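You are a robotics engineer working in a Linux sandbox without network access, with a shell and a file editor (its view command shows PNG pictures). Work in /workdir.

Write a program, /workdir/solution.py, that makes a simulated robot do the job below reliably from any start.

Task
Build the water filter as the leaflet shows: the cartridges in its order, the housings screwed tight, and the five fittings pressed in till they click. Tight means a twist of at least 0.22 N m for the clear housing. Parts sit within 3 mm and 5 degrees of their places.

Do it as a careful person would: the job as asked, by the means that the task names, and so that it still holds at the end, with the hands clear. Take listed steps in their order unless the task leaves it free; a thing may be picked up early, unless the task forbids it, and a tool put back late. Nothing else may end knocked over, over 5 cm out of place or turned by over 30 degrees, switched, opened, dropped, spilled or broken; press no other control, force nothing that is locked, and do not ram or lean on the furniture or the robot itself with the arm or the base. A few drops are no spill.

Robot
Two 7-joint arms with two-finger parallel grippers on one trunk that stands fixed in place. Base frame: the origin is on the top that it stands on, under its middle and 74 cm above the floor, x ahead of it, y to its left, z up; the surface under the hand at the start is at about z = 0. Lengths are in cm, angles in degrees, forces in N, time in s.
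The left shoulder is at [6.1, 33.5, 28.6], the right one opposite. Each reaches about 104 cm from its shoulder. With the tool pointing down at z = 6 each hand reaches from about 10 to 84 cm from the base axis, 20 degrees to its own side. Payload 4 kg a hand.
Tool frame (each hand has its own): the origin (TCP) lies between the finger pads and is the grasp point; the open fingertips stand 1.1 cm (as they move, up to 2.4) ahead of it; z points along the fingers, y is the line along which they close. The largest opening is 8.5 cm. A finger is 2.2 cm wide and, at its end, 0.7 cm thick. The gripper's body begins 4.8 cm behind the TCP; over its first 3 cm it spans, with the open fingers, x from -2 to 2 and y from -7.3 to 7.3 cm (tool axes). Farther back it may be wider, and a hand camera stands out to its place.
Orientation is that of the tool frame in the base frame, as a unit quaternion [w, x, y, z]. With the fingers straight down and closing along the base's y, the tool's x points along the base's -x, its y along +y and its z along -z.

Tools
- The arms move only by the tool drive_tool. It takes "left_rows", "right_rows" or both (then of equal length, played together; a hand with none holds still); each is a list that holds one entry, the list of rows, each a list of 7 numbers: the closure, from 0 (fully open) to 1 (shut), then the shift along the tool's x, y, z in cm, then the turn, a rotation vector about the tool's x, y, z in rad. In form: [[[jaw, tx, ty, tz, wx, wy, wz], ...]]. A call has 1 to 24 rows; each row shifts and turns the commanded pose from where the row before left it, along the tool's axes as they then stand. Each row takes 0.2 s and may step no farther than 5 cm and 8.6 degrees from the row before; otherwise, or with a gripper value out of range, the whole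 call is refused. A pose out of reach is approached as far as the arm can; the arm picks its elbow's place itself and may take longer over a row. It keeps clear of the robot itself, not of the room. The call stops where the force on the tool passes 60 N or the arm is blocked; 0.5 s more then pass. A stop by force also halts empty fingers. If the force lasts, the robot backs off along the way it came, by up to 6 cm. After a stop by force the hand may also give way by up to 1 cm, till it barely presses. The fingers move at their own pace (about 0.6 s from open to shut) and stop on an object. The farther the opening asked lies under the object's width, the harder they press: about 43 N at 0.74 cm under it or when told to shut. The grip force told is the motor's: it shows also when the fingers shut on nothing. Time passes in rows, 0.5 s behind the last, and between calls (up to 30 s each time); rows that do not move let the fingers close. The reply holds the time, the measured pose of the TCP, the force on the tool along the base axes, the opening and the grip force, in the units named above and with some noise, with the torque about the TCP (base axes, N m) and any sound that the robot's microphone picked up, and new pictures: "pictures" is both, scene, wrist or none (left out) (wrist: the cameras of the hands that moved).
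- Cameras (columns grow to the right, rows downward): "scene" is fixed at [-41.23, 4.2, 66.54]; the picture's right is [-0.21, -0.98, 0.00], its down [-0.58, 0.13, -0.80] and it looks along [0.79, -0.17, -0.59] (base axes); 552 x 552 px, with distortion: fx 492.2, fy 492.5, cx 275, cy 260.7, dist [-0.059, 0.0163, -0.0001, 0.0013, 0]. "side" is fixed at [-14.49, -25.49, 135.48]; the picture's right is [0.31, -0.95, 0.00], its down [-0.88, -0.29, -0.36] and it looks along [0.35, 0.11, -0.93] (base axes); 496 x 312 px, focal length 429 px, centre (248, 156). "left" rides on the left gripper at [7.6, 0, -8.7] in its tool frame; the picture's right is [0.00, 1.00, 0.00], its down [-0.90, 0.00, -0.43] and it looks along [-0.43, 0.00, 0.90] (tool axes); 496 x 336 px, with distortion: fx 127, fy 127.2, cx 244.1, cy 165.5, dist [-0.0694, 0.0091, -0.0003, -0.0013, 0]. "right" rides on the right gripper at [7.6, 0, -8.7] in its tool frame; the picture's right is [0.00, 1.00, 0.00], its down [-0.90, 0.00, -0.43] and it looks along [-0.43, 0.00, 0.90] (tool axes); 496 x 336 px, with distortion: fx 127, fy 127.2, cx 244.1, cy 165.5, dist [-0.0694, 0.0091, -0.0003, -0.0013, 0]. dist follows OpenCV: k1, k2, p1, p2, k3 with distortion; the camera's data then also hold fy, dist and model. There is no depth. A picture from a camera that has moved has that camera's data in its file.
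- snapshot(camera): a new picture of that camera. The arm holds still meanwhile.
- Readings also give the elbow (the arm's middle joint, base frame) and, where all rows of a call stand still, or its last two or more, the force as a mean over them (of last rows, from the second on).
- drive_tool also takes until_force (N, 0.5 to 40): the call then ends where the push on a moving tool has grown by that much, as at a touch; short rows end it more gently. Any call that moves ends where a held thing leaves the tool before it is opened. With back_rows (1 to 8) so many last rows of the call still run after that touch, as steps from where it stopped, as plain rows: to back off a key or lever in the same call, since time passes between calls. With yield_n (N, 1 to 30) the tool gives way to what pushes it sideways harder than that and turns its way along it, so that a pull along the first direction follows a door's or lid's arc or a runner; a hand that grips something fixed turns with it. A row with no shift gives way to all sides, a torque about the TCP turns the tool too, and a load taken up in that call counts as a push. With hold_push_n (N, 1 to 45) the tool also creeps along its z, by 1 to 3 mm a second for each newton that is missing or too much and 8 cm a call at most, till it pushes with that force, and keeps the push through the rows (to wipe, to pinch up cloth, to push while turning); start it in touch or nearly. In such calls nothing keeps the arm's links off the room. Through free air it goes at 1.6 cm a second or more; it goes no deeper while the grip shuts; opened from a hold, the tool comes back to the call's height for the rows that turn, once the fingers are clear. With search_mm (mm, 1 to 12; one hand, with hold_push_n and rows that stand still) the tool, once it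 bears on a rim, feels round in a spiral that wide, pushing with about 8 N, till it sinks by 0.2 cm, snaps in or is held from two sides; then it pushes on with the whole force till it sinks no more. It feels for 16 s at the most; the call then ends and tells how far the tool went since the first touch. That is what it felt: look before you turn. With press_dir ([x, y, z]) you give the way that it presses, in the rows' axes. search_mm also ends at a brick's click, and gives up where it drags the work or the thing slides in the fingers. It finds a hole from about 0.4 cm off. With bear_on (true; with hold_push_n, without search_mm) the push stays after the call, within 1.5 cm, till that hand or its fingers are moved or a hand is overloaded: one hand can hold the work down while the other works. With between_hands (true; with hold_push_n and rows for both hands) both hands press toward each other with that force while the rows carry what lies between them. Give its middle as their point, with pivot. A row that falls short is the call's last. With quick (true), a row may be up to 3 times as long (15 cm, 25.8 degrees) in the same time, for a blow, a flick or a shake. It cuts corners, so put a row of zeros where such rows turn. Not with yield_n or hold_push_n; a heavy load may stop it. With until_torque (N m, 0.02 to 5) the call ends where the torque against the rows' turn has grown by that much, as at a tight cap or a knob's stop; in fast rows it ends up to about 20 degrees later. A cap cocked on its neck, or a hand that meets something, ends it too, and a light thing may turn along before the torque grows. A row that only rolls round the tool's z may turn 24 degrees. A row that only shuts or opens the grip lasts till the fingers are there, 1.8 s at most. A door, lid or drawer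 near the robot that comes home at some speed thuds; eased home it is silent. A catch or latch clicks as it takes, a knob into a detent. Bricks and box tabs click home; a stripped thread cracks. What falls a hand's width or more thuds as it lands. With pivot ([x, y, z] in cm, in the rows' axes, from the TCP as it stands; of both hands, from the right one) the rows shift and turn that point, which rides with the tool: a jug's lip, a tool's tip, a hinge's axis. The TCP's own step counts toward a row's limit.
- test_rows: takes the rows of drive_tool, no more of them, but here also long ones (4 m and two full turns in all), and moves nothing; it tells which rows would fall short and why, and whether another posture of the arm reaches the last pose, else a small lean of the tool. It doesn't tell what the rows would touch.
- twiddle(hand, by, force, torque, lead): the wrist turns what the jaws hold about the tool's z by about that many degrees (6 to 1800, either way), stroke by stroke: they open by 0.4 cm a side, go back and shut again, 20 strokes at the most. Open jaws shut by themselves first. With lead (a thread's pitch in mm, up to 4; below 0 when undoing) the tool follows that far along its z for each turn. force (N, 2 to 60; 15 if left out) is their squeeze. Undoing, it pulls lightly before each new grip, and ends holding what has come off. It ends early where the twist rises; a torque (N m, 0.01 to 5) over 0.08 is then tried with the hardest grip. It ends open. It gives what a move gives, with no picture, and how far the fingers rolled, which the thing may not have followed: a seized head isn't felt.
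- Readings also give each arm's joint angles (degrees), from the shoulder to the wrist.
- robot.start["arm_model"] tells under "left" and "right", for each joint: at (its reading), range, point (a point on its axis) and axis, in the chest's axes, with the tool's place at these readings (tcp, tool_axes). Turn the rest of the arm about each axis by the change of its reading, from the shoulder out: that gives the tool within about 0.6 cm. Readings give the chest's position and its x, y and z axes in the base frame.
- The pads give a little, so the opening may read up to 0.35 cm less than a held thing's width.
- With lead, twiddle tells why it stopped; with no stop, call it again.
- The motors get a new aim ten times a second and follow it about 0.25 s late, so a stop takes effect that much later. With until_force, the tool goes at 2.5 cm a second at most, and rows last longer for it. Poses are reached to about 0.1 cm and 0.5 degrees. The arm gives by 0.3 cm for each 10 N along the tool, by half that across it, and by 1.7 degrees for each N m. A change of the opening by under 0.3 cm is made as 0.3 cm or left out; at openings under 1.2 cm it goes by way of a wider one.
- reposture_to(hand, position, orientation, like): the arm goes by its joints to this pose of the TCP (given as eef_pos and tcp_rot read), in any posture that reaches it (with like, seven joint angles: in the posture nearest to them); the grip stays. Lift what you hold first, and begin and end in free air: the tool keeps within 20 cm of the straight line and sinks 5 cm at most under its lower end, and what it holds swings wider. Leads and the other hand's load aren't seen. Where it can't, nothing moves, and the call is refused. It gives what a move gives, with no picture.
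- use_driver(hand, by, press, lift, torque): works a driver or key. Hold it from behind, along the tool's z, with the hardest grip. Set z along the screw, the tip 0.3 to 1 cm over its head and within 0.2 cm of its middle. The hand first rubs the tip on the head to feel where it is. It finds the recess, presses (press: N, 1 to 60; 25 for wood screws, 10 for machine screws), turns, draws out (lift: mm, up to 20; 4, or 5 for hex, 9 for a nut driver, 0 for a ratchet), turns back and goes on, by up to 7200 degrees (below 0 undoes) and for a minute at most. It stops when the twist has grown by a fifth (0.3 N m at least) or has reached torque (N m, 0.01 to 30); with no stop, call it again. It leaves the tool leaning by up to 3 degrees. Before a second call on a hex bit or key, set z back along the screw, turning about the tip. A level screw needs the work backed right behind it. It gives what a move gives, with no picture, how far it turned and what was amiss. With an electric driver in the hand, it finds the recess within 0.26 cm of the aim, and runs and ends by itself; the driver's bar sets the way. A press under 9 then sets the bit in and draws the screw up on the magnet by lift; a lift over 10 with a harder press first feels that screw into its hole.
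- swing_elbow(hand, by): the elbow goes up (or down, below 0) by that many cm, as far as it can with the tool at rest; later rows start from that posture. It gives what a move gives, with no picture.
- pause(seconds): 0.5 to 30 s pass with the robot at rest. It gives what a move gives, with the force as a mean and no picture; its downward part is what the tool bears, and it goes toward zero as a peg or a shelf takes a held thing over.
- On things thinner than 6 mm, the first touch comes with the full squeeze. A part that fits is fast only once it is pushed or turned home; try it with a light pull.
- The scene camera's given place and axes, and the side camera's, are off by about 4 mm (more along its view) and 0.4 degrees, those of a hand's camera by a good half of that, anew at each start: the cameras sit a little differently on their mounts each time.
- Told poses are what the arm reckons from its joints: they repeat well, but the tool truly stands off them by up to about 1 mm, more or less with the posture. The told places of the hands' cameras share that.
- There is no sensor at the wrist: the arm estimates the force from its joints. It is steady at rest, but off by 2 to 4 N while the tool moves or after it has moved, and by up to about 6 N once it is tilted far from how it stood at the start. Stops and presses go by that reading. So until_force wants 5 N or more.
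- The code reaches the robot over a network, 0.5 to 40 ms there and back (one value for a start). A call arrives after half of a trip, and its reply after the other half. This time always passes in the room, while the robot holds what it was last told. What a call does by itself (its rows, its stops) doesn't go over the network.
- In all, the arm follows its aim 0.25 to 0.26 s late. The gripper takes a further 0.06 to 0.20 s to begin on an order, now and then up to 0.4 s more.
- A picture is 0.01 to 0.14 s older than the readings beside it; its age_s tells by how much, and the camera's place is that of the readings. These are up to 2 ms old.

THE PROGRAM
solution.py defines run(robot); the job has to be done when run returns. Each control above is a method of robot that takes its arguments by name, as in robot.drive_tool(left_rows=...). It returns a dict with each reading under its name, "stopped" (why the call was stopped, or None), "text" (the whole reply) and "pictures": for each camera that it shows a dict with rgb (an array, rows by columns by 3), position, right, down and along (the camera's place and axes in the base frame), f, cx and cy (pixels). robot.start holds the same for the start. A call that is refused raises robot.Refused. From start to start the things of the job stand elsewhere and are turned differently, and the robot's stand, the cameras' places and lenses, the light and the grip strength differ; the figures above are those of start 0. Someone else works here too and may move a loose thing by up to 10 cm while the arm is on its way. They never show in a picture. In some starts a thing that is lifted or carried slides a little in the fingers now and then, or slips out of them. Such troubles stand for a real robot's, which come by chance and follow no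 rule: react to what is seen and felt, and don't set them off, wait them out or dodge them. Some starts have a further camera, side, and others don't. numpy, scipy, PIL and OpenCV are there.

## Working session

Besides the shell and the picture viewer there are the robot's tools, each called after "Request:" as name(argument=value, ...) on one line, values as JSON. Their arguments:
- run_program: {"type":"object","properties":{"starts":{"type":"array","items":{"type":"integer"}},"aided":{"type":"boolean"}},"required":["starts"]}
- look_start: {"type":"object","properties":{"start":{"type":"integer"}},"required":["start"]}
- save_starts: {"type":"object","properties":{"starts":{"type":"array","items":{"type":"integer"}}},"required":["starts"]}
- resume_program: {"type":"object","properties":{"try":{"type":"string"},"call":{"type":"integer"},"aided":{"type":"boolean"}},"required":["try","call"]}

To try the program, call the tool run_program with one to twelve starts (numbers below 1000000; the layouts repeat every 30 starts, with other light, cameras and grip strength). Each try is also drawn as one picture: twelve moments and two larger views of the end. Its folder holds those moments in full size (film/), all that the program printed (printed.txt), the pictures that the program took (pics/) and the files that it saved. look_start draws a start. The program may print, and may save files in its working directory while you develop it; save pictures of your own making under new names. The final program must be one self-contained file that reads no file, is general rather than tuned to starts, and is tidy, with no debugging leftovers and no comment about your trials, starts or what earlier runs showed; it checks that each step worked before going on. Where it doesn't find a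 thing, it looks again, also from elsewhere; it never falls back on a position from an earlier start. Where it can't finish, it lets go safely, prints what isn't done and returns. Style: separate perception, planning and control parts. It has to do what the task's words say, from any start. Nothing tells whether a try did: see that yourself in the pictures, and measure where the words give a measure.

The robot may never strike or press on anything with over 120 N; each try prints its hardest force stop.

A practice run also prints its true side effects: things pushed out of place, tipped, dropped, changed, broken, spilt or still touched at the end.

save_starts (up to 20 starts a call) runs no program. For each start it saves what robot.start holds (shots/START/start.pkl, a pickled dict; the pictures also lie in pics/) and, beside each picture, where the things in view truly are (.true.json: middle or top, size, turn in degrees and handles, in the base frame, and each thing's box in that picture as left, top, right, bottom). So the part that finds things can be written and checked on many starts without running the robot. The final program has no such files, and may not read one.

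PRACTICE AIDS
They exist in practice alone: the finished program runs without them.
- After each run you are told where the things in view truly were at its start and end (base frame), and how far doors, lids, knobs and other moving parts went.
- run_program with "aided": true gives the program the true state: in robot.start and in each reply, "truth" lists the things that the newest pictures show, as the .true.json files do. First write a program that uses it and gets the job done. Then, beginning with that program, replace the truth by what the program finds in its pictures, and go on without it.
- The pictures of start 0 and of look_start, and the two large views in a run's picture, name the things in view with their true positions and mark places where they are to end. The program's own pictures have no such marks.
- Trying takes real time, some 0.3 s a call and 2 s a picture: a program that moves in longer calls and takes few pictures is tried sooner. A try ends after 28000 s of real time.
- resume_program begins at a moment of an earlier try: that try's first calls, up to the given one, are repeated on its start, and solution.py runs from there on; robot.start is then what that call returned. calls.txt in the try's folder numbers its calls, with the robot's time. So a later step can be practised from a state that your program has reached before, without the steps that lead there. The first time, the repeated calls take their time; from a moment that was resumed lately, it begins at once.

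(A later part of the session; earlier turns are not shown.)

```bash
cd /workdir/dev; cat src/g_rig.py src/h_pilot.py; cat src/b_models.py | sed -n 95,256p
```

```text
# ======================================================================================
# Control: the robot
# ======================================================================================

class Trouble(Exception):
    """A step that didn't go as planned."""


class NoWay(Trouble):
    """There is no free path or no room for a hand."""


class Rig:
    """The robot's controls, in terms of poses, and its newest readings."""

    def __init__(self, robot):
        self.robot, self.state = robot, dict(robot.start)
        self.arms = {h: Arm(robot.start["arm_model"][h], np.array(robot.start["chest position"])) for h in HANDS}
        self.asked = {h: FULL_OPENING for h in HANDS}
        self.mounts = {h: np.eye(4) for h in HANDS}
        self.clicks = 0
        self.bench = np.c_[box_points((0, -50), (56, 50), 2.0), np.zeros(28 * 50)]

    def call(self, control, **arguments):
        try:
            reply = getattr(self.robot, control)(**arguments)
        except self.robot.Refused as refusal:
            raise Trouble(f"{control} was refused: {refusal}")
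        self.state.update(reply)
        self.clicks += any(line.startswith("heard") and ("snap" in line or "click" in line)
                           for line in reply.get("text", "").splitlines())
        return reply

    def tool(self, hand):
        w, *xyz = self.state[f"{hand}_tcp_rot"]
        return pose(self.state[f"{hand}_eef_pos"], Rotation.from_quat([*xyz, w]).as_matrix())

    def joints(self, hand):
        return np.radians(self.state[f"{hand}_joint angles"])

    def opening(self, hand):
        return min(self.state[f"{hand}_gripper_width"], FULL_OPENING)

    def force(self, hand):
        return np.array(self.state[f"{hand}_force"])

    def twist(self, hand):
        return self.state[f"{hand}_wrist_torque"][2]

    def body(self, hand):
        return np.concatenate([self.arms[hand].link_balls(self.joints(hand)),
                               moved(self.tool(hand), hand_balls(self.opening(hand)))])

    def view(self, camera, picture=None, load=None):
        picture = picture or self.call("snapshot", camera=camera)["pictures"][camera]
        blockers = [MAST_FOOT, MAST_POLE]
        for hand in HANDS:
            body = self.body(hand)
            blockers += [self.arms[hand].column, body[:-len(CAMERA_BODY)] if hand == camera else body]
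        if load is not None:
            eye = np.r_[picture["position"], 0]
            blockers.append(eye + (load - eye) * (1 + 1.5 * load[:, 3] / norm((load - eye)[:, :3]))[:, None])
        view = View(picture, np.concatenate(blockers), self.bench, camera)
        view.frame = view.told @ self.mounts.get(camera, np.eye(4))
        return view

    def drive(self, hand, poses, opening=None, **options):
        """Plays a chain of poses that begins at the tool's, one row for each step. Gives the last reply."""
        if opening is not None:
            self.asked[hand] = float(np.clip(opening, 0, FULL_OPENING))
        steps = inverse(poses[:-1]) @ poses[1:]
        rows = np.c_[np.full(len(steps), 1 - self.asked[hand] / FULL_OPENING), steps[:, :3, 3],
                     to_rotvec(steps[:, :3, :3])]
        for part in np.array_split(rows, -(-len(rows) // 24)):
            reply = self.call("drive_tool", **{f"{hand}_rows": [part.tolist()]}, **options)
            if reply["stopped"]:
                break
        return reply

    def turn_joints(self, hand, goal):
        """Takes an arm to a posture in short moves of its joints. Tells whether it moved at all."""
        start = self.joints(hand)
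        for i, q in enumerate(np.linspace(start, goal, 2 + int(np.abs(goal - start).max() / (45 * DEG)))[1:]):
            tool = self.arms[hand].forward(q)
            x, y, z, w = Rotation.from_matrix(tool[:3, :3]).as_quat()
            try:
                self.call("reposture_to", hand=hand, position=tool[:3, 3].tolist(), orientation=[w, x, y, z],
                          like=np.degrees(q).tolist())
            except Trouble:
                LOG("    reposture refused", np.degrees(q))  #DBG
                return i > 0
        return True

    def line(self, hand, goal, opening=None, step=ROW_STEP, **options):
        return self.drive(hand, resample([self.tool(hand), goal], step), opening, **options)

    def stand(self, hand, rows=1, opening=None, **options):
        return self.drive(hand, np.tile(np.eye(4), (rows + 1, 1, 1)), opening, **options)

    def grip(self, hand, opening):
        self.stand(hand, opening=opening)
        return self.opening(hand)

    def shift(self, hand, by, **options):
        return self.line(hand, shifted(self.tool(hand), by), **options)

    def tip_height(self, hand):
        fingers = moved(self.tool(hand), finger_balls(self.opening(hand)))
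        return (fingers[:, 2] - fingers[:, 3]).min()

    def miss(self, hand, goal):
        """How far the tool stands from a pose; a degree counts as a fifth of a cm."""
        return rows_needed(np.array([self.tool(hand), goal]), 1.0, 5 * DEG)[0]
def other(hand):
    return HANDS[1 - HANDS.index(hand)]


class Pilot:
    """Moves the hands through free room and takes pictures."""

    def __init__(self, rig, world):
        self.rig, self.world = rig, world
        self.held = {hand: None for hand in HANDS}
        self.in_hand = {hand: np.eye(4) for hand in HANDS}
        self.bumps = []

    def solids(self, hand=None):
        """What a hand has to keep clear of, the other arm's column included but not its links."""
        columns = [Balls(self.rig.arms[h].column, 0.5) for h in HANDS if h != hand]
        unknown = [] if self.world.surveyed or hand is None else [Block(np.eye(4), (-200, -200, 0), (200, 200, 11.5))]
        return self.world.solids(without=self.held.values()) + columns + unknown

    def surroundings(self, hand):
        body = self.rig.body(other(hand))
        links = len(Arm.LINKS)
        return self.solids(hand) + [Balls(body[1:links], 1.5), Balls(body[links:], 1.5)]

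    def moving_body(self, hand, opening=None):
        """The hand and its load, in the tool's frame, with what the fingers sweep on their way to an opening."""
        narrow, wide = sorted((self.rig.opening(hand), opening or self.rig.opening(hand)))
        passed = np.linspace(narrow, wide, int((wide - narrow + 1.2) / 2), endpoint=False)
        body = np.concatenate([*map(finger_balls, passed), hand_balls(wide)])
        if self.held[hand] is None:
            return body
        return np.concatenate([body, moved(self.in_hand[hand], BULKS[self.held[hand].kind].body())])

    def plan(self, hand, goals, costs, tails=None, opening=None):
        rig = self.rig
        return find_path(rig.arms[hand], self.surroundings(hand), rig.joints(hand), rig.tool(hand),
                         self.moving_body(hand, opening), goals, costs, tails)

    def follow(self, hand, path, opening=None):
        """Plays a path, in shorter stretches near the walls. Leaves off where the elbow goes another way."""
        arm, poses = self.rig.arms[hand], path.poses
        while len(poses) > 1:
            joints = [self.rig.joints(hand)]
            for target in poses[1:]:
                joints.append(arm.follow(joints[-1], target)[0])
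            joints = np.array(joints)
            if poses is not path.poses and (arm.spare(joints).min() < DEG or
                                            link_gap(arm, self.surroundings(hand), joints).min() < 0):
                return
            room = gaps(self.world.walls(), arm.link_balls(joints), 40.0, bench=False).min(1)
            rows = max(3, np.argmin(np.r_[room > 1.5 * np.arange(len(room)) - 3, False]) - 1)
            reply = self.rig.drive(hand, poses[:rows + 1], opening)
            self.dbg = getattr(self, "dbg", []) + [(hand, poses[:rows + 1], joints[:rows + 1], self.rig.joints(hand), self.rig.joints(other(hand)))]  #DBG
            if reply["stopped"]:
                self.bumps.append(self.rig.tool(hand)[:3, 3])
                raise Trouble(f"the {hand} arm was stopped on its way: {reply['stopped']}")
            poses = poses[rows:]

    def go(self, hand, goals, costs, tails=None, opening=None):
        """Takes the hand to the best of the goals and tells which that is."""
        rig, arm = self.rig, self.rig.arms[hand]

        def onward(q, tool):
            return find_path(arm, self.solids(hand), q, tool, self.moving_body(hand, opening), goals, costs, tails)

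        wanted = arm.link_balls(arm.solve(goals[:3], np.zeros(len(goals[:3]))))[:, 2:]
        self.make_room(other(hand), np.concatenate([*wanted, *moved(goals[:3], PALM)]), 5.0)
        if abs(arm.swivel(rig.joints(hand))) > 25 * DEG:
            self.raise_elbow(hand)
        remedies = [self.clear_way, self.raise_elbow, self.clear_way, self.detour, self.clear_way, self.reposture,
                    self.detour, self.clear_way, self.reposture, self.clear_way]
        untried, fussy = iter(remedies), True
        for _ in range(len(remedies) + 3):
            path = self.plan(hand, goals, costs, tails, opening)
            if path is not None and fussy and turned_over(path.joints[-1]) > 0.5:
                fussy = False
                self.reposture(hand, goals[path.goal], onward)
            elif path is not None:
                self.follow(hand, path, opening)
                if rig.miss(hand, goals[path.goal]) < 0.8:
                    return path.goal
            elif not any(remedy(hand, goals[0], onward) for remedy in untried):
                break
        arm.dead_ends.append(arm.wrist(goals))
        raise NoWay(f"the {hand} hand finds no way")

    def clear_way(self, hand, goal, onward):
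        """Moves the other arm away from the path that this one would take if it were alone."""
        path = onward(self.rig.joints(hand), self.rig.tool(hand))
        if path is None:
            return False
        swept = self.rig.arms[hand].body(path.joints[::2], FULL_OPENING)
        return self.make_room(other(hand), np.concatenate(swept[:, np.r_[2:len(Arm.LINKS), -18:0]]), 6.0)

    def make_room(self, hand, wanted, enough):
        """Moves an idle arm away from the balls that the other one is going to fill. Tells whether it did."""
        arm, reach = self.rig.arms[hand], 18.0
        claim = [Balls(wanted)]
        now = gaps(claim, self.rig.body(hand)[2:], reach, bench=False).min()
        if now > enough:
            return False
        tools = resting_poses(arm)
        bodies = arm.body(arm.solve(tools, np.zeros(len(tools))), FULL_OPENING)[:, 2:]
        room = gaps(claim, bodies, reach, bench=False).min(1)
        costs = 0.8 * (reach - room) + 6 * np.maximum(enough + 2 - room, 0)
        return self.go_best(hand, tools, np.where(room > now + 1, costs, np.inf))

    def go_best(self, hand, tools, costs):
        """Goes to a good one of these poses, if there is a plain path. Tells whether it did."""
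        order, costs = pick_goals(self.rig.arms[hand], self.surroundings(hand), self.rig.tool(hand),
                                  self.moving_body(hand), tools, costs, len(tools))
        for first in range(0, len(order), 20):
            path = self.plan(hand, tools[order[first:first + 20]], costs[first:first + 20])
            if path is not None:
                self.follow(hand, path)
                return True
        return False

    def way_points(self, hand, goal):
        """Free poses from which a goal might be reached, high ones near it first."""
        arm = self.rig.arms[hand]
        height, inward, yaw = grid((17, 26), (0, 9, 18), np.arange(4) * np.pi / 2)
        homeward = unit((arm.shoulder - goal[:3, 3]) * [1, 1, 0])
        near = goal[:3, 3] * [1, 1, 0] + np.outer(height, EZ) + np.outer(inward, homeward)
        tools = np.concatenate([pose(near, tool_rotation(yaw + yaw_and_tilt(goal)[0])), resting_poses(arm)])
        order, _ = pick_goals(arm, self.solids(hand), goal, self.moving_body(hand), tools, np.zeros(len(tools)), 60)
        return tools[order]

    def detour(self, hand, goal, onward):
        """Goes to a pose from which there is a path to the goal, or else just backs away."""
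        rig, arm = self.rig, self.rig.arms[hand]
        for tool in self.way_points(hand, goal)[::4]:
            path = find_path(arm, self.solids(hand), rig.joints(hand), rig.tool(hand), self.moving_body(hand),
                             tool[None], np.zeros(1))
            if path is not None and onward(path.joints[-1], tool) is not None:
                self.clear_way(hand, tool, lambda *_: path)
                if self.go_best(hand, tool[None], np.zeros(1)):
                    return True
        tools = resting_poses(arm)
        return self.go_best(hand, tools, np.where(norm((tools - rig.tool(hand))[:, :3, 3]) > 10, 0, np.inf))

    def raise_elbow(self, hand, *_):
        arm, q = self.rig.arms[hand], self.rig.joints(hand)
        swept = arm.solve(np.tile(self.rig.tool(hand), (8, 1, 1)), np.linspace(arm.swivel(q), 0, 8))
        room = link_gap(arm, self.surroundings(hand), swept)
        rise = np.diff(arm.link_balls(swept[[0, -1]])[:, 5, 2])[0]
        worthwhile = rise > 1.0 and room.min() > min(1.0, room[0] - 0.1)
        if worthwhile:
            self.rig.call("swing_elbow", hand=hand, by=float(rise))
        return worthwhile

    def reposture(self, hand, goal, onward):
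        """Unwinds the arm's joints in free air, into a posture from which there is a plain path to the goal."""
        rig, arm = self.rig, self.rig.arms[hand]
        tools = np.repeat(self.way_points(hand, goal), 3, 0)
        fresh = arm.solve(tools, np.resize([0, -25 * DEG, 25 * DEG], len(tools)))
        costs = np.abs(fresh - rig.joints(hand)).max(1) + strain(arm, fresh) + 0.02 * np.arange(len(tools))
        solids, body, tries = self.surroundings(hand), self.moving_body(hand), 0
        for i in np.argsort(costs):
            swept = np.linspace(rig.joints(hand), fresh[i], 40)
            room = np.minimum(link_gap(arm, solids, swept), gaps(solids, moved(arm.forward(swept), body)).min(1))
            if (room > np.minimum(2.5, room[0] - 0.1 + 0.3 * np.arange(len(room)))).all() and tries < 15:
                tries += 1
                path = onward(arm.follow(fresh[i], tools[i])[0], tools[i])
                if path is not None and turned_over(path.joints[-1]) < 0.5:
                    return rig.turn_joints(hand, fresh[i])
        return False

    def look(self, target, distance, hands=HANDS, earlier=(), yaw=None, opening=None):
        """Brings a hand's camera to a point and takes a picture."""
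        tools, costs = looking_poses(self.solids(), target, distance, earlier, yaw)
        offers = []
        for hand in hands:
            order, each = pick_goals(self.rig.arms[hand], self.solids(hand), self.rig.tool(hand),
                                     self.moving_body(hand, opening), tools, costs)
            if len(order):
                trip = 0.03 * norm(self.rig.tool(hand)[:3, 3] - target)
                offers.append((each.min() + trip, hand, tools[order], each))
        if not offers:
            raise NoWay("no camera can be brought there")
        _, hand, goals, each = min(offers, key=lambda offer: offer[0])
        self.go(hand, goals, each, opening=opening)
        return self.view(hand)

    def view(self, hand):
        thing = self.held[hand]
        load = None if thing is None else moved(self.held_pose(hand), BULKS[thing.kind].balls())
        return self.rig.view(hand, load=load)

    def held_pose(self, hand):
        return self.rig.tool(hand) @ self.in_hand[hand]
        """The look and the distance of the first surface that each ray meets."""
        o = np.einsum("mi,mij->mj", eye - self.a, self.frames)
        d = np.einsum("ni,mij->nmj", rays, self.frames)
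        a, b = dot(d[..., :2], d[..., :2]) + 1e-12, dot(d[..., :2], o[:, :2])
        hits = []
        for radius, sign in ((self.radius - 0.01, -1), (self.bore + 0.01, 1)):
            root = b * b - a * (dot(o[:, :2], o[:, :2]) - radius ** 2)
            t = (-b + sign * np.sqrt(np.abs(root))) / a
            z = o[:, 2] + t * d[..., 2]
            hits.append(np.where((root > 0) & (radius > 0.02) & (z > 0) & (z < self.length), t, np.inf))
        for z in (0.0, self.length):
            t = (z - o[:, 2]) / np.where(np.abs(d[..., 2]) < 1e-9, 1e-9, d[..., 2])
            r = norm(o[:, :2] + t[..., None] * d[..., :2])
            hits.append(np.where((r >= self.bore) & (r < self.radius), t, np.inf))
        hits = np.stack(hits, -1).reshape(len(rays), self.looks.size)
        hits[hits < 0] = np.inf
        first = hits.argmin(1)
        distance = hits[np.arange(len(rays)), first]
        return np.where(np.isfinite(distance), self.looks.ravel()[first], 0), distance

    def edges(self, eye, spacing):
        """Points on the edges seen from the eye, their normals, and the looks behind and ahead of them."""
        pieces = []
        for i, length in enumerate(self.length):
            if length > 0.1 or self.bore[i] == 0:
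                for z, radius in zip(*grid((0, length) if length > 0.1 else (length,),
                                           sorted({self.radius[i], self.bore[i]} - {0}))):
                    pieces.append(self._rim(i, z, radius, max(10, int(2 * np.pi * radius / spacing))))
            local = (eye - self.a[i]) @ self.frames[i]
            if norm(local[:2]) > self.radius[i] and length > 0.3:
                count = max(1, int(length / spacing))
                half = np.arccos(self.radius[i] / norm(local[:2]))
                angle, z = grid(heading(local) + np.array([-half, half]), (np.arange(count) + 0.5) / count)
                points = self.radius[i] * direction(angle) + np.outer(z * length, EZ)
                pieces.append((self.a[i] + points @ self.frames[i].T, np.tile(self.axis[i], (len(z), 1))))
        points, tangents = (np.concatenate(p) for p in zip(*pieces))
        seen = self.cast(eye, unit(points - eye))[1] > norm(points - eye) - 0.12
        points, normals = points[seen], unit(np.cross(tangents, points - eye)[seen])
        behind, ahead = (self.cast(eye, unit(points + side * 0.13 * normals - eye))[0] for side in (-1, 1))
        keep = behind != ahead
        return points[keep], normals[keep], behind[keep], ahead[keep]


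def cartridge_shape(side, ends):
    return Shape([drum(0, 7.2, 1.92, side, ends, bore=0.78, inside="black" if ends == "soot" else "dim")])


def tap_shape():
    bend = [(2.2 - 2.2 * np.cos(a), 0, 11.5 + 1.5 * np.sin(a)) for a in np.linspace(0, np.pi, 5)]
    return Shape([drum(0, 1.2, 0.48, "chrome"), drum(1.2, 3.6, 1.1, "chrome")]
                 + pipe([(0, 0, 3.6)] + bend + [(4.4, 0, 10.4)], 0.35, "steel"))


SHAPES = {
    "tube": Shape([drum(0, 8.8, 0.68, "sky", bore=0.42, inside="black")]),
    "seal": Shape(pipe(2.75 * direction(np.arange(17) * np.pi / 8) + 0.25 * EZ, 0.25, "red")),
    "white": cartridge_shape("pale", "white"),
    "black": cartridge_shape("black", "soot"),
    "orange": cartridge_shape("orange", "orange"),
    "collar": Shape([drum(0, 1.2, 1.52, "dim", "grey", bore=0.74, inside="black")]),
    "housing": Shape([drum(0, 1.2, 2.83, "blue", bore=2.72), drum(9.0, 9.4, 2.83, "blue"),
                      drum(9.4, 11.0, 1.7, "blue")]),
    "plug": Shape([drum(0, 1.2, 0.48, "red"), drum(1.2, 2.6, 0.92, "red")]),
    "gauge": Shape([drum(0, 1.2, 0.5, "orange"), drum(1.2, 1.9, 0.85, "orange"), drum(1.9, 3.55, 1.8, "black"),
                    drum(3.55, 3.6, 1.6, "white")]),
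    "connector": Shape([drum(0, 1.2, 0.48, "blue"), drum(1.2, 2.8, 1.08, "blue"), drum(2.8, 4.75, 0.7, "blue")]),
    "knob": Shape([drum(0, 1.2, 0.5, "green"), drum(1.2, 2.0, 0.8, "green"), drum(2.0, 3.0, 1.55, "green")]),
    "tap": tap_shape(),
}

KNOB_WITH_CORNERS = Shape(SHAPES["knob"].drums[:2] + [drum(2.0, 3.0, 1.28, "green")] + [
    drum(2.0, 3.0, 0.55, "green", at=1.02 * direction(angle * DEG)[:2]) for angle in range(18, 360, 72)])
COLLAR_ON_EDGE = Shape([replace(SHAPES["collar"].drums[0], side="grey", ends="dim")])
DIAL, SPOUT = Shape([drum(3.4, 3.55, 1.8, "black"), SHAPES["gauge"].drums[-1]]), Shape(SHAPES["tap"].drums[3:])
BULKS = {**SHAPES, "housing": Shape([drum(0, 9.4, 2.83, "blue"), drum(9.4, 11.0, 1.7, "blue")])}
KIT = {"housing": 3, "tube": 3, "seal": 3, "orange": 1, "black": 1, "white": 1, "gauge": 1, "knob": 1, "plug": 1,
       "connector": 1, "tap": 1, "collar": 3}

# The ways in which each part can rest, as its tilt and its roll about its own axis in degrees.
UPRIGHT, LYING, HEAD_DOWN = (0, 0), (90, 0), (180, 0)
RESTS = {
    "tube": [UPRIGHT, LYING], "seal": [UPRIGHT], "collar": [UPRIGHT, LYING],
    "white": [UPRIGHT, LYING], "black": [UPRIGHT, LYING], "orange": [UPRIGHT, LYING],
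    "housing": [UPRIGHT, LYING, HEAD_DOWN], "plug": [UPRIGHT, LYING, HEAD_DOWN],
    "gauge": [UPRIGHT, (56, 0), LYING, HEAD_DOWN], "connector": [LYING, UPRIGHT, HEAD_DOWN],
    "knob": [UPRIGHT, (60, 0), LYING, HEAD_DOWN], "tap": [(92.5, 90), (92.5, -90), (78, 90), (78, -90)],
}
CARTRIDGES = ("white", "black", "orange")
STANDING = ("tube", "seal", "collar", *CARTRIDGES)


def rest_pose(kind, rest):
    """The part resting on the bench, with its middle over the origin."""
    shape, rotation = SHAPES[kind], about(EY, rest[0] * DEG) @ about(EZ, rest[1] * DEG)
    middle = rotation @ shape.middle
    return pose((-middle[0], -middle[1], -(shape.hull @ rotation[2]).min() + 0.02 * (rest[0] % 180 > 0)), rotation)


# The manifold's frame: its middle socket, x toward the tap's end, y toward the leaflet.
PLATE_TOP, PORT_TOP, SOCKET_TOP, PIN_TOP = 2.8, 4.2, 4.4, 4.8
SOCKETS = [(-8.8, 0.0), (0.0, 0.0), (8.8, 0.0)]
PORTS = {"gauge": (-15.8, 1.9), "connector": (-15.8, -3.5), "plug": (4.4, -5.4),
         "tap": (15.8, 1.8), "knob": (15.8, -3.8)}
PORT_LOOKS = {"gauge": "black", "connector": "blue", "plug": "red", "tap": "none", "knob": "green"}
PLATE_LOW, PLATE_HIGH = np.array([-19.0, -7.0, 0.0]), np.array([19.0, 4.6, PLATE_TOP])
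CARTRIDGE_TOP, TUBE_TOP, LID_TOP = 10.0, 11.6, 9.4


def port_drums(name, at=(0, 0)):
    return [drum(PLATE_TOP, PORT_TOP, 1.0, PORT_LOOKS[name], at=at, bore=0.52, inside="black")]


def socket_drums(at=(0, 0)):
    return [drum(PLATE_TOP, SOCKET_TOP, 2.4, "none", at=at, bore=2.11, inside="soot"),
            drum(PLATE_TOP, PLATE_TOP + 0.01, 2.11, "soot", at=at),
            drum(PLATE_TOP, PIN_TOP, 0.36, "soot", "white", at=at)]


MANIFOLD = Shape(sum([port_drums(*port) for port in PORTS.items()] + [socket_drums(at) for at in SOCKETS], []))
SOCKET = Shape(socket_drums())
TUBE_END = Shape([drum(CARTRIDGE_TOP, TUBE_TOP, 0.68, "sky", bore=0.42, inside="black")])
SEATED = {"seal": Shape(SHAPES["seal"].drums + [drum(0, SOCKET_TOP - PLATE_TOP, 2.4, "none")]),
          "tube": Shape(SHAPES["tube"].drums + [drum(0, SOCKET_TOP - PLATE_TOP, 2.4, "none", bore=2.11)]),
          **{name: Shape(SHAPES[name].drums + [drum(0, PORT_TOP - 3.0, 1.0, "none", bore=0.52)]) for name in PORTS}}


@dataclass
class Fitting:
    """How a part goes in: the mouth that it has to meet, and some heights.

    Its foot meets the mouth at entry, may be dropped from drop, is let go at release and ends at home.
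    The fingertips stay above fingers.
    """
    mouth: Shape
    entry: float
    drop: float
    release: float
    home: float
    fingers: float


FITS = {
    "seal": Fitting(SOCKET, PIN_TOP, 5.3, SOCKET_TOP + 0.2, PLATE_TOP, SOCKET_TOP + 0.15),
    "tube": Fitting(SOCKET, PIN_TOP, 4.0, PLATE_TOP, PLATE_TOP, PIN_TOP),
    "collar": Fitting(TUBE_END, TUBE_TOP, 11.0, CARTRIDGE_TOP, CARTRIDGE_TOP, CARTRIDGE_TOP + 0.15),
    "housing": Fitting(None, TUBE_TOP, 4.9, 4.1, 3.3, 12.9),
    **{name: Fitting(TUBE_END, TUBE_TOP, 5.5, PLATE_TOP, PLATE_TOP, PIN_TOP + 0.5) for name in CARTRIDGES},
    **{name: Fitting(Shape(port_drums(name)), PORT_TOP, 3.85, 3.55, 3.0, PORT_TOP + 0.1) for name in PORTS},
}

# Parts that aren't round, with the number of equal ways in which they can face.
FACES = {"gauge": 1, "knob": 5, "tap": 1}
# The gauge's needle at rest, the angle between the ticks of its scale, and angles all round.
NEEDLE, TICK, AROUND = -135 * DEG, 27 * DEG, np.arange(120) * 3 * DEG

# The bench in the manifold's frame. The leaflet's frame lies at the middle of its lower edge.
BENCH_LOW, BENCH_HIGH = np.array([-59.0, -36.0]), np.array([59.0, 45.0])
WALL_BACK, WALL_RIGHT = 45.0, 63.5
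RACKS = {"seal": np.array([24.6, 6.2, 1.6]), "spare": np.array([26.0, 5.6, 2.2]), "tube": np.array([15.0, 4.4, 1.2])}
PEGS = Shape([drum(1.2, 3.6, 0.35, "wood", at=(x, 0)) for x in (-5.2, 0, 5.2)])
LEAFLET_WIDTH, LEAFLET_HEIGHT = 42.0, 29.7
LEAFLET_USUAL, LEAFLET_LEAN = pose((-2.5, 25.5, 0)), pose(rotation=about(EX, -30 * DEG))
```

```bash
cd /workdir/dev; cat lg; ./lg 036_start51 590 800 s | cut -c1-170 | head -150
```

```text
#!/bin/bash
# lg run from to : compact log between call numbers; 4th arg q keeps joints
python3 - "$@" <<'P'
import sys,re
run,a,b=sys.argv[1],int(sys.argv[2]),int(sys.argv[3]); mode=sys.argv[4] if len(sys.argv)>4 else ''
n=0
for l in open(f'/workdir/runs/{run}/log.txt'):
    m=re.match(r'\s+#(\d+)',l)
    if m: n=int(m[1])
    if not a<=n<=b: continue
    if 's' in mode and m and 'STOP' not in l and 'heard' not in l: continue
    if 'path cost' in l and 'p' not in mode: continue
    if 'manifold support' in l and 'm' not in mode: continue
    l=re.sub(r"stops so far: [^|]*?N( \| )?",'',l); l=re.sub(r" STOP .*",'',l)
    l=re.sub(r"stopped in row (\d+) \(\w+ hand\): ",r'!r\1 ',l).replace('the force on the tool changed by as much as was asked','touch').replace('; the commanded pose is now the measured one','')
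    l=l.replace("{'until_force': ",'{uf').replace('drive ','').replace(', ',',')
    if 'q' not in mode: l=re.sub(r" q\[[^\]]*\]",'',l)
    if 'M' not in mode: l=re.sub(r" M-?[\d.]+",'',l)
    l=re.sub(r' +',' ',l).replace('[ ','[').strip()
    if 'view' in l and m: l=l.split(' eye')[0]
    print(l[:190])
P
grasp width 5.68 of 5.66 error [0.04 -0.04 -0.03] force [-1.5 -0.3 0. ] grip 59.5
in hand 0.32 free 0.61 change [0.05 -0. -0.3 ] pitch -0.4 width 5.68
#600 r n5 {uf7.0} t902 p[15.8,-1.52,6.14] F[-2.6,0.7,2.3] w5.68 !r5 touch; the commanded pose now lies on the row's line,as far along as the tool got
locate housing score 0.39 newest 0.36 lean 0 at [15.65 -2.51 5.52] moved [0.07 -0.29 0. ]
leaning 0.46 lean 2
locate housing score 0.46 newest 0.50 lean 0 at [15.66 -2.5 5.52] moved [0.01 0.01 0. ]
take housing left cost 1.8 pitch 0 width 3.4 open 5.6 via None
grasp width 3.31 of 3.40 error [0.01 0.02 -0.07] force [1.1 0.6 0.9] grip 60.1
in hand 0.07 free 0.34 change [0.17 -0. 0.62] pitch -0.4 width 3.31
collar 0.42 bare 0.34
inspect collar score 0.42 off [0.04 -0.07 0. ] lean 0.0
in hand 0.41 free 0.41 change [0. -0. 0.] pitch 0.0 width 3.31
lined up [0.02 -0.14 11.97] lean 0.3
entered False [-0.03 0.05 10.83] force [0.2 0.9 -0.6]
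#624 l n14 {uf7.0} t943 p[28.27,2.02,17.47] F[1.0,-0.2,0.3] w0.0 !r14 the held thing left the tool
PRINT the housing of socket 2: the part slipped out
tumble housing 0.16 at [29.76 12.5 8.77] lean 1
tumble housing 0.14 at [15.54 -19.87 2.88] lean 89
locate housing score 0.56 newest 0.51 lean 90 at [17.9 -27.02 2.8 ] moved [-0.18 -0.12 0. ]
leaning 0.43 lean 90
locate housing score 0.48 newest 0.31 lean 90 at [18.06 -26.96 2.8 ] moved [0.16 0.06 0. ]
take housing left cost 6.4 pitch 60 width 5.66 open 7.9 via [43.08 42.76 0. ]
grasp width 5.68 of 5.66 error [0.04 0.01 -0.05] force [-0.9 -1. 0. ] grip 59.5
in hand 0.13 free 0.37 change [0.01 -0. -0.23] pitch 0.7 width 5.68
#693 l n5 {uf7.0} t1097 p[43.24,41.82,6.24] F[-1.7,-0.7,2.3] w5.68 !r5 touch; the commanded pose now lies on the row's line,as far along as the tool got
remedy raise_elbow left
locate housing score 0.34 newest 0.31 lean 0 at [43.33 42.78 5.51] moved [0.18 0.03 0. ]
leaning 0.41 lean 1
locate housing score 0.41 newest 0.51 lean 0 at [43.28 42.8 5.51] moved [-0.06 0.02 0. ]
take housing left cost 1.7 pitch 0 width 3.4 open 5.6 via None
grasp width 3.29 of 3.40 error [0.02 0.04 -0.04] force [-0.7 0.2 -0.5] grip 59.8
in hand 0.15 free 0.38 change [0.12 0. 0.31] pitch -1.5 width 3.29
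collar 0.02 bare 0.01
inspect collar score 0.02 off [-0.1 0.02 -0. ] lean 0.0
remedy raise_elbow left
collar 0.01 bare 0.03
inspect collar score 0.00 off [-0.05 -0.03 -0. ] lean 0.0
collar 0.01 bare 0.03
inspect collar score 0.01 off [-0.03 -0.02 -0. ] lean 0.0
confirm 0.01 against 0.11 apart 4.86 at [4.55 0.2 -0.39] lean 62
remedy raise_elbow right
tumble housing 0.14 at [31.72 15.88 7.72] lean 137
tumble collar 0.45 at [35.1 -13.36 1.58] lean 62
tumble housing 0.07 at [35.88 -11.87 4.76] lean 113
tumble housing 0.06 at [40.56 -4.59 4.63] lean 86
PRINT the housing of socket 2: the collar isn't on its seat
in hand 0.35 free 0.35 change [-0. 0. -0.] pitch 0.0 width 3.29
#768 l n5 {uf7.0} t1276 p[40.63,52.67,12.45] F[0.1,-0.6,0.1] w3.29 !r5 touch; the commanded pose now lies on the row's line,as far along as the tool got
#769 l n3 {uf7.0} t1278 p[40.6,52.67,12.45] F[0.0,-0.5,0.3] w3.29 !r3 touch; the commanded pose now lies on the row's line,as far along as the tool got
SEAT 10 the collar of socket 2 call 772 t 1282 cpu 198
locate collar score 0.27 newest 0.24 lean 90 at [53.85 16.94 1.51] moved [0.13 0.04 -0. ]
leaning 0.10 lean 5
locate collar score 0.39 newest 0.58 lean 90 at [53.87 16.9 1.51] moved [0.15 -0. 0. ]
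leaning 0.28 lean 89
locate collar score 0.30 newest 0.16 lean 90 at [53.86 17.05 1.51] moved [-0.01 0.15 -0. ]
remedy raise_elbow right
leaning 0.16 lean 78
locate collar score 0.14 newest 0.08 lean 90 at [53.87 17.26 1.51] moved [-0. 0.36 -0. ]
leaning 0.17 lean 89
locate collar score 0.18 newest 0.26 lean 90 at [53.87 17.2 1.51] moved [-0. 0.3 0. ]
tumble housing 0.04 at [43.01 -2.21 6.68] lean 51
tumble housing 0.04 at [44.6 -3.55 5.85] lean 48
PRINT the collar of socket 2: the part is no longer where it was
locate collar score 0.28 newest 0.24 lean 90 at [54.55 0.45 1.51] moved [-0. 0.03 -0. ]
leaning 0.11 lean 2
locate collar score 0.26 newest 0.20 lean 90 at [54.53 0.92 1.51] moved [-0.02 0.5 -0. ]
```

```bash
cd /workdir/runs; ls | tail -50 | tr '\n' ' '; echo; for r in 033_* 034_* 035_* 036_*; do [ -f $r/log.txt ] || continue; echo "$r: $(awk '/^ *#[0-9]/{n=$1} /left the tool/{print n}' $r/log.txt | tr '\n' ' ') last: $(grep PRINT $r/log.txt | tail -1 | cut -c1-80)"; done
```

```text
028_start15 028_start16 028_start17 028_start18 028_start19 028_start20 028_start21 028_start22 028_start23 029_start24 029_start25 029_start26 029_start27 029_start28 029_start29 029_start43 029_start44 029_start45 029_start46 029_start47 029_start49 030_start44 031_start44 032_start44 033_start44 034_start44 035_start30 035_start31 035_start32 035_start33 035_start34 035_start35 035_start36 035_start37 035_start38 035_start39 035_start40 035_start41 036_start42 036_start48 036_start50 036_start51 036_start52 036_start53 036_start54 036_start55 036_start56 036_start57 036_start58 036_start59 
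033_start44: #70 #88 #104 #120 #148  last: PRINT The filter is built (resumed)
034_start44: #72  last: PRINT The filter is built (resumed)
035_start30: #83 #153 #238  last: PRINT The filter is built.
035_start31: #81 #191  last: PRINT The filter is built.
035_start32: #113 #157  last: PRINT The filter is built.
035_start33: #88 #154 #243 #256  last: PRINT The filter is built.
035_start34: #88 #102 #157  last: PRINT The filter is built.
035_start35: #81 #148 #192  last: PRINT Not done: the knob.
035_start36: #75 #92 #213  last: PRINT The filter is built.
035_start37: #123 #178 #229  last: PRINT The filter is built.
035_start38: #77 #146  last: PRINT The filter is built.
035_start39: #100 #116 #238 #255 #272 #285 #903  last: PRINT The filter is built.
035_start40: #109 #208 #347 #347 #379 #452 #745 #745 #933 #1079 #1079  last: PRINT Not done: the knob.
035_start41: #85 #194  last: PRINT Not done: the knob.
036_start42: #93 #107 #697  last: PRINT The filter is built.
036_start48: #100 #156  last: PRINT The filter is built.
036_start50: #227 #241  last: PRINT The filter is built.
036_start51: #61 #61 #117 #624  last: PRINT GAVE UP the collar of socket 2
036_start52: #97  last: PRINT The filter is built.
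036_start53: #72 #89 #101 #142 #193 #434 #907  last: PRINT The filter is built.
036_start54: #133 #218  last: PRINT The filter is built.
036_start55: #171 #171  last: PRINT Not done: the seal of socket 3, the white cartridge of socket 1, the colla
036_start56: #101 #154 #196 #433 #1177  last: PRINT The filter is built.
036_start57: #69 #69  last: PRINT Not done: the seal of socket 1, the seal of socket 2, the seal of socket 3
036_start58: #131 #198  last: PRINT The filter is built.
036_start59: #76 #128 #183 #196 #562 #641  last: PRINT Not done: the tap.
```

```bash
cd /workdir/dev; ./lg 036_start51 612 660 | cut -c1-150 | head -70
```

```text
#612 l n1 t926 p[15.62,-2.46,12.0] F[1.1,0.6,0.9] w3.31
grasp width 3.31 of 3.40 error [0.01 0.02 -0.07] force [1.1 0.6 0.9] grip 60.1
#613 l n4 t927 p[15.57,-2.51,16.51] F[0.1,0.0,-0.6] w3.31
#614 l n7 t929 p[22.54,6.62,17.4] F[1.2,0.2,-1.2] w3.31
#615 view 121 left
#616 l n8 t932 p[23.65,-2.37,18.71] F[0.7,0.6,-0.3] w3.31
#617 view 122 left
in hand 0.07 free 0.34 change [0.17 -0. 0.62] pitch -0.4 width 3.31
collar 0.42 bare 0.34
inspect collar score 0.42 off [0.04 -0.07 0. ] lean 0.0
#618 l n8 t934 p[28.35,2.08,26.25] F[0.9,-0.4,-0.4] w3.31
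#619 view 123 left
in hand 0.41 free 0.41 change [0. -0. 0.] pitch 0.0 width 3.31
#620 l n1 t935 p[28.26,1.94,25.52] F[1.0,0.1,0.1] w3.31
#621 l n1 {uf7.0} t936 p[28.32,2.04,25.09] F[0.2,0.4,0.5] w3.31
#622 l n2 {uf7.0} t937 p[28.31,1.86,24.56] F[0.8,0.2,0.4] w3.31
lined up [0.02 -0.14 11.97] lean 0.3
#623 l n8 {uf7.0} t939 p[28.26,2.05,23.42] F[0.2,0.9,-0.6] w3.31
entered False [-0.03 0.05 10.83] force [0.2 0.9 -0.6]
#624 l n14 {uf7.0} t943 p[28.27,2.02,17.47] F[1.0,-0.2,0.3] w0.0 !r14 the held thing left the tool
PRINT the housing of socket 2: the part slipped out
#625 l n2 t944 p[28.28,1.99,22.5] F[-0.2,0.4,0.5] w0.0
#626 l n5 t946 p[18.84,0.18,14.99] F[1.2,-0.4,0.1] w0.0
#627 view 124 left
#628 l n5 t947 p[30.73,0.17,17.06] F[-3.8,-5.2,2.1] w0.0
#629 view 125 left
#630 l n7 t953 p[12.76,12.93,15.5] F[0.3,0.2,0.5] w0.0
#631 view 126 left
#632 l n5 t958 p[29.5,19.08,19.81] F[-0.2,-0.4,0.3] w0.0
#633 view 127 left
tumble housing 0.16 at [29.76 12.5 8.77] lean 1
#634 r n11 t962 p[51.31,-31.49,16.69] F[-1.7,0.5,0.2] w7.29
#635 view 128 right
#636 r n6 t964 p[30.04,-44.85,17.43] F[0.0,0.4,0.2] w7.29
#637 r n3 t965 p[17.49,-46.64,17.79] F[0.5,-0.6,0.0] w7.29
#638 view 129 right
#639 r n7 t967 p[17.02,-20.25,16.32] F[-1.5,-1.4,0.6] w7.29
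#640 view 130 right
#641 l n4 t969 p[40.08,33.43,16.96] F[0.6,0.9,0.4] w0.0
#642 r n6 t972 p[37.77,-6.95,16.65] F[-2.0,0.9,-0.8] w7.29
#643 view 131 right
#644 l n8 t975 p[12.73,13.6,18.31] F[-0.7,1.3,-0.2] w0.0
#645 view 132 left
#646 l n10 t978 p[36.85,47.76,17.03] F[0.7,0.2,0.0] w0.0
#647 r n5 t980 p[51.37,7.59,16.68] F[-1.0,-1.0,-1.1] w7.29
#648 view 133 right
#649 l n5 t982 p[17.38,48.76,18.08] F[-0.1,0.5,-0.7] w0.0
#650 view 134 left
#651 l n6 t985 p[40.83,52.98,16.63] F[0.8,0.4,-0.3] w0.0
#652 view 135 left
#653 view 136 scene
#654 r n12 t997 p[23.64,-18.42,13.14] F[-2.7,-0.4,1.8] w7.29
#655 view 137 right
#656 l n6 t1003 p[59.17,60.95,9.38] F[0.6,-0.2,-0.1] w0.0
#657 view 138 left
#658 r n9 t1011 p[56.6,-34.79,15.38] F[-2.7,-0.8,0.6] w7.29
#659 r n5 t1013 p[60.72,-48.86,15.19] F[-0.8,-0.4,-0.9] w7.29
#660 r n4 t1015 p[60.94,-52.02,10.72] F[-1.4,-0.4,0.9] w7.29
```

```bash
cd /workdir/runs; for r in 035_* 036_*; do echo "$r: $(awk '/^ *#[0-9]/{n=$1} /PRINT/{s=substr($0,7,100); gsub(/the /,"",s); gsub(/ of socket/,"",s); if (s!=p) printf "%s %s | ", n, s; p=s}' $r/log.txt | cut -c1-620)"; done
```

```text
035_start30: #508 collar 1: it doesn't find way onto its seat | #677 housing 1: it doesn't go down onto its seat | #1031 tap: it has slid off its seat | #1157 The filter is built. | 
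035_start31: #761 plug: there is no place to put it down | #906 tap: fingers met something | #1045 The filter is built. | 
035_start32: #912 connector: fingers met something | #996 tap: it has slid off its seat | #1107 The filter is built. | 
035_start33: #875 connector: fingers met something | #1061 The filter is built. | 
035_start34: #1026 The filter is built. | 
035_start35: #856 knob: no grip is free | #888 GAVE UP knob | #888 Not done: knob. | 
035_start36: #1013 The filter is built. | 
035_start37: #381 black cartridge 2: part is no longer where it was | #956 connector: it has slid off its seat | #1114 The filter is built. | 
035_start38: #496 collar 2: it doesn't find way onto its seat | #900 connector: it has slid off its seat | #1053 The filter is built. | 
035_start39: #296 seal 3: it sits askew | #426 white cartridge 1: part is no longer where it was | #612 collar 1: it doesn't find way onto its seat | #903 collar 2: part slipped as it was lifted | #1500 The filter is built. | 
035_start40: #347 black cartridge 2: right arm was stopped on its way: stopped in row 8 (right hand) | #367 black cartridge 2: part is no longer where it was | #379 black cartridge 2: part slipped as it was lifted | #452 collar 1: part slipped as it was lifted | #554 housing 1: part is no longer where it was | #558 housing 1: right hand finds no way | #745 housing 3: left arm was stopped on its way: stopped in row 4 (left hand): held | #790 housing 3: part is no longer where it was | #933 gauge: part slipped as it was lifted | #1079 tap: right arm was stopped on its way: stopped in row 1 (right hand): held thing left th | #10
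035_start41: #777 plug: right hand finds no way | #1021 knob: no grip is free | #1050 GAVE UP knob | #1050 Not done: knob. | 
036_start42: #697 plug: part slipped out | #971 The filter is built. | 
036_start48: #492 collar 2: part is no longer where it was | #848 plug: hand has no room there | #1174 The filter is built. | 
036_start50: #233 seal 2: it doesn't go home | #457 orange cartridge 3: part is no longer where it was | #1123 The filter is built. | 
036_start51: #61 seal 1: left arm was stopped on its way: stopped in row 4 (left hand): held th | #624 housing 2: part slipped out | #762 housing 2: collar isn't on its seat | #793 collar 2: part is no longer where it was | #946 GAVE UP collar 2 | 
036_start52: #459 collar 3: part is no longer where it was | #992 The filter is built. | 
036_start53: #434 collar 2: part slipped as it was lifted | #907 connector: part slipped as it was lifted | #1072 The filter is built. | 
036_start54: #519 housing 1: left hand finds no way | #555 housing 1: part is no longer where it was | #767 housing 3: it has left fingers | #1163 The filter is built. | 
036_start55: #171 seal 3: left arm was stopped on its way: stopped in row 9 (left hand): held th | #180 seal 3: no grip is free | #204 GAVE UP seal 3 | #294 white cartridge 1: part is no longer where it was | #309 white cartridge 1: no grip is free | #336 white cartridge 1: part is no longer where it was | #361 white cartridge 1: no grip is free | #361 GAVE UP white cartridge 1 | #754 tap: part's place stays unsure | #864 Not done: seal 3, white cartridge 1, collar 1, housing | 
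036_start56: #228 tube 1: part is no longer where it was | #299 tube 3: part is no longer where it was | #433 orange cartridge 3: part slipped as it was lifted | #516 orange cartridge 3: it doesn't go down onto its seat | #1085 connector: right hand finds no way | #1177 tap: part slipped as it was lifted | #1222 tap: grip missed | #1268 tap: tap isn't on its seat | #1374 The filter is built. | 
036_start57: #69 seal 1: right arm was stopped on its way: stopped in row 4 (right hand): held  | #96 seal 1: it doesn't go down onto its seat | #97 seal stays in hand: there is no place to put it down | #101 seal 1: hand has no room there | #102 seal stays in hand: there is no place to put it down | #106 seal 1: hand has no room there | #107 seal stays in hand: there is no place to put it down | #111 seal 1: hand has no room there | #112 seal stays in hand: there is no place to put it down | #116 seal 1: hand has no room there | #117 seal stays in hand: there is no place to put it down | #121 seal 1: hand has no room there |
036_start58: #353 orange cartridge 3: part is no longer where it was | #742 plug: fingers met something | #772 plug: right hand finds no way | #949 tap: its seat can't be made out | #1148 The filter is built. | 
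036_start59: #562 housing 2: part slipped as it was lifted | #641 housing 3: part slipped as it was lifted | #724 plug: right hand finds no way | #922 tap: tap isn't on its seat | #933 tap: fingers met something | #1016 GAVE UP tap | #1080 Not done: tap. | 
```

```bash
cd /workdir/dev; ./lg 036_start59 880 950 | cut -c1-150 | head -120
```

```text
#880 pause r n0 {'seconds': 0.5} t1536 p[26.89,24.43,13.36] F[0.0,-1.8,0.2] w0.0
SEAT 18 the tap call 880 t 1536 cpu 115
#881 r n14 t1546 p[49.07,-0.87,12.04] F[1.2,0.4,-1.0] w2.87
#882 r n4 t1547 p[49.07,-0.87,6.59] F[1.5,-0.6,1.2] w2.87
#883 view 158 right
locate tap score 0.51 newest 0.46 lean 92 at [46.16 -7.94 0.72] moved [-0.05 -0.04 -0.18]
#884 r n7 t1551 p[48.75,-5.25,6.75] F[0.4,-0.8,-0.4] w2.87
#885 view 159 right
leaning 0.23 lean 88
locate tap score 0.33 newest 0.44 lean 91 at [46.25 -8.14 1.19] moved [0.09 -0.21 0.47]
#886 r n1 t1554 p[48.89,-5.8,6.72] F[1.9,-0.7,-0.5] w2.87
#887 view 160 right
leaning 0.24 lean 90
locate tap score 0.32 newest 0.38 lean 90 at [46.23 -8.08 1.05] moved [-0.02 0.07 -0.15]
take tap right cost 9.5 pitch 60 width 0.7 open 2.9 via None
#888 r n1 t1557 p[48.96,-5.95,6.44] F[1.1,-0.8,-0.7] w2.87
#889 r n6 {uf8.0} t1559 p[48.43,-7.31,3.91] F[-0.4,0.7,-0.2] w2.87
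#890 r n5 {uf8.0} t1560 p[48.2,-7.87,2.96] F[1.2,-0.5,-0.1] w2.87
#891 r n1 t1562 p[48.2,-7.87,2.95] F[1.3,-0.6,-0.2] w0.88
grasp width 0.88 of 0.70 error [-0.01 0.05 -0. ] force [1.3 -0.6 -0.2] grip 49.0
#892 r n4 t1563 p[48.23,-7.9,7.57] F[1.7,-0.7,-1.2] w0.88
#893 r n8 t1565 p[36.99,-12.62,9.96] F[0.1,-0.8,-1.6] w0.88
#894 view 161 right
#895 r n5 t1567 p[36.98,-8.25,6.75] F[1.7,-1.3,0.3] w0.88
#896 view 162 right
in hand 0.16 free 0.33 change [-0.08 0. -0.41] pitch -4.0 width 0.88
#897 r n11 t1570 p[32.93,-11.11,12.98] F[1.8,0.4,0.7] w0.88
#898 r n5 t1572 p[31.35,-13.86,13.22] F[-0.7,0.7,0.6] w0.88
#899 view 163 right
in hand 0.25 free 0.25 change [-0. -0. -0.] pitch -0.0 width 0.88
mouth support 0.69 off axis [0.01 0.07] singles [-0.13 -0.02]0.61 [0.03 -0.03]0.99 [-0.02 0.07]0.86
#900 r n1 t1573 p[31.4,-13.71,12.55] F[-0.9,-0.9,1.6] w0.88
#901 r n1 {uf7.0} t1574 p[31.38,-13.81,12.1] F[-0.4,-1.4,-0.2] w0.88
#902 r n1 {uf7.0} t1574 p[31.5,-13.71,11.67] F[-1.0,0.2,0.9] w0.88
lined up [0.08 0.05 4.65] lean 0.1
#903 r n9 {uf7.0} t1576 p[31.44,-13.79,11.18] F[1.4,-1.7,0.6] w0.88 !r8 touch; the commanded pose now lies on the row's line,as far along as the tool 
#904 r n6 {uf7.0} t1578 p[31.46,-13.75,11.18] F[1.2,-1.3,1.5] w0.88 !r4 touch; the commanded pose now lies on the row's line,as far along as the tool 
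entered True [0.04 -0.04 4.16] force [1.2 -1.3 1.5]
#905 r n3 {'hold_push_n': 10,'search_mm': 4,'press_dir': [0.8294935112436469,-0.005750239343469373,0.5584867496657189]} t1595 p[31.57,-13.8,11.05] F[0
#906 r n5 {uf7.0} t1596 p[31.57,-13.89,11.02] F[-1.0,0.9,0.3] w0.91 !r4 touch; the commanded pose now lies on the row's line,as far along as the tool 
#907 r n4 {uf7.0} t1597 p[31.57,-13.92,11.01] F[-0.6,-2.0,1.0] w0.88 !r3 touch; the commanded pose now lies on the row's line,as far along as the tool
entered True [0.12 -0.15 4. ] force [-0.6 -2. 1. ]
#908 r n3 {'hold_push_n': 10,'search_mm': 4,'press_dir': [0.8319841453766671,-0.002876846975714612,0.5547919480249646]} t1602 p[31.92,-14.04,9.97] F[-
entered False [0.4 -0.29 2.97] force [-0.7 -0.8 3.2]
down [0.47 -0.3 2.97] force [-0.7 -0.8 3.2] tips 7.70
#909 r n1 t1603 p[31.92,-14.04,9.96] F[-0.3,-0.7,2.2] w2.34
#910 r n3 t1604 p[35.58,-14.19,12.33] F[-1.1,0.7,-0.5] w2.34
#911 r n15 t1608 p[24.8,-10.9,16.53] F[-0.7,1.0,0.3] w2.34
#912 view 164 right
#913 r n5 t1609 p[26.98,-18.3,17.41] F[-0.3,1.5,-1.0] w2.34
#914 view 165 right
inspect tap score 0.06 off [-0. -0. -0.08] lean 0.5
#915 r n8 t1612 p[22.28,-14.26,14.55] F[0.7,-1.2,-0.9] w2.34
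#916 view 166 right
inspect tap score 0.06 off [0. -0. -0.08] lean 2.0
#917 r n3 t1615 p[22.27,-12.35,13.64] F[0.2,-0.5,-0.6] w2.34
#918 view 167 right
inspect tap score 0.05 off [-0. 0. 0.03] lean 1.2
confirm 0.05 against 0.13 apart 2.47 at [-0.11 1.62 1.88] lean 16
#919 r n3 t1621 p[18.22,-11.28,14.8] F[2.3,-1.3,-1.8] w2.34
#920 view 168 right
#921 r n6 t1623 p[22.99,-19.0,16.83] F[-0.4,-0.2,0.0] w2.34
#922 view 169 right
PRINT the tap: the tap isn't on its seat
#923 r n7 t1631 p[36.84,-47.87,16.99] F[0.2,-0.4,-0.8] w2.34
#924 l n10 t1634 p[48.36,51.85,19.56] F[0.3,0.9,0.4] w1.61
#925 l n23 t1640 p[21.17,-21.82,9.34] F[1.4,0.5,0.6] w1.61
#926 view 170 left
locate tap score 0.60 newest 0.54 lean 97 at [25.79 -20.14 1.05] moved [-0.23 0.14 -0.03]
#927 l n12 t1647 p[49.64,13.08,21.82] F[0.5,1.2,0.9] w1.61
#928 r n11 t1651 p[29.58,-20.1,6.97] F[0.3,0.3,0.4] w1.65
#929 view 171 right
leaning 0.52 lean 97
locate tap score 0.57 newest 0.49 lean 97 at [25.79 -20.17 1.11] moved [0. -0.02 0.06]
take tap right cost 22.0 pitch 120 width 0.7 open 1.6 via [41.95 -44.19 1.25]
#930 r n1 t1653 p[29.41,-19.92,6.69] F[0.8,0.3,0.1] w1.65
#931 r n6 {uf8.0} t1655 p[28.39,-19.27,4.28] F[0.4,-1.0,0.8] w1.65
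#932 r n5 {uf8.0} t1656 p[28.12,-19.29,3.46] F[-0.6,-4.2,0.4] w1.65 !r5 touch; the commanded pose now lies on the row's line,as far along as the tool 
#933 r n1 t1657 p[29.55,-19.93,7.06] F[-0.4,-1.3,0.0] w1.65
PRINT the tap: the fingers met something
#934 r n8 t1662 p[40.77,-43.42,21.49] F[-0.4,-1.2,-0.1] w1.65
#935 r n2 t1662 p[42.31,-50.48,23.93] F[2.6,1.1,-1.5] w1.65
#936 l n16 t1667 p[21.96,-19.52,8.54] F[0.5,-2.2,0.4] w1.61
#937 view 172 left
locate tap score 0.59 newest 0.54 lean 93 at [25.88 -20.45 0.71] moved [0.09 -0.28 -0.4 ]
#938 l n7 t1674 p[29.97,-19.08,6.76] F[-1.4,-0.5,-0.4] w1.61
#939 view 173 left
leaning 0.46 lean 96
locate tap score 0.46 newest 0.32 lean 92 at [25.91 -20.42 0.7 ] moved [0.03 0.03 -0.01]
take tap left cost 24.2 pitch 120 width 0.7 open 1.6 via [48.18 57.07 1.25]
#940 l n1 t1676 p[29.85,-19.33,6.54] F[0.0,0.8,-0.9] w1.61
#941 l n6 {uf8.0} t1678 p[28.67,-19.13,4.14] F[3.0,-1.3,1.9] w1.57
#942 l n6 {uf8.0} t1679 p[28.39,-19.17,3.78] F[0.2,-1.7,0.0] w1.57 !r4 touch; the commanded pose now lies on the row's line,as far along as the tool g
#943 l n1 t1680 p[30.11,-18.85,6.82] F[0.3,0.2,-1.0] w1.61
PRINT the tap: the fingers met something
#944 l n15 t1686 p[57.91,9.35,53.96] F[-0.4,-0.3,1.9] w1.61
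#945 r n13 t1690 p[23.82,-20.49,10.04] F[0.6,-1.9,0.1] w1.65
#946 view 174 right
locate tap score 0.55 newest 0.50 lean 94 at [26.22 -20.25 1.27] moved [0.31 0.17 0.57]
#947 r n8 t1696 p[36.99,-44.34,16.9] F[0.6,-1.1,-0.9] w1.65
#948 r n1 t1697 p[36.91,-47.79,17.05] F[0.0,0.3,-0.8] w1.65
#949 l n19 t1701 p[31.54,-20.23,8.39] F[0.7,-0.7,1.3] w3.08
#950 view 175 left
leaning 0.49 lean 97
locate tap score 0.47 newest 0.35 lean 94 at [26.32 -20.24 1.24] moved [0.1 0.01 -0.03]
take tap left cost 19.5 pitch 90 width 2.2 open 3.1 via [48.18 57.07 1.25]
```

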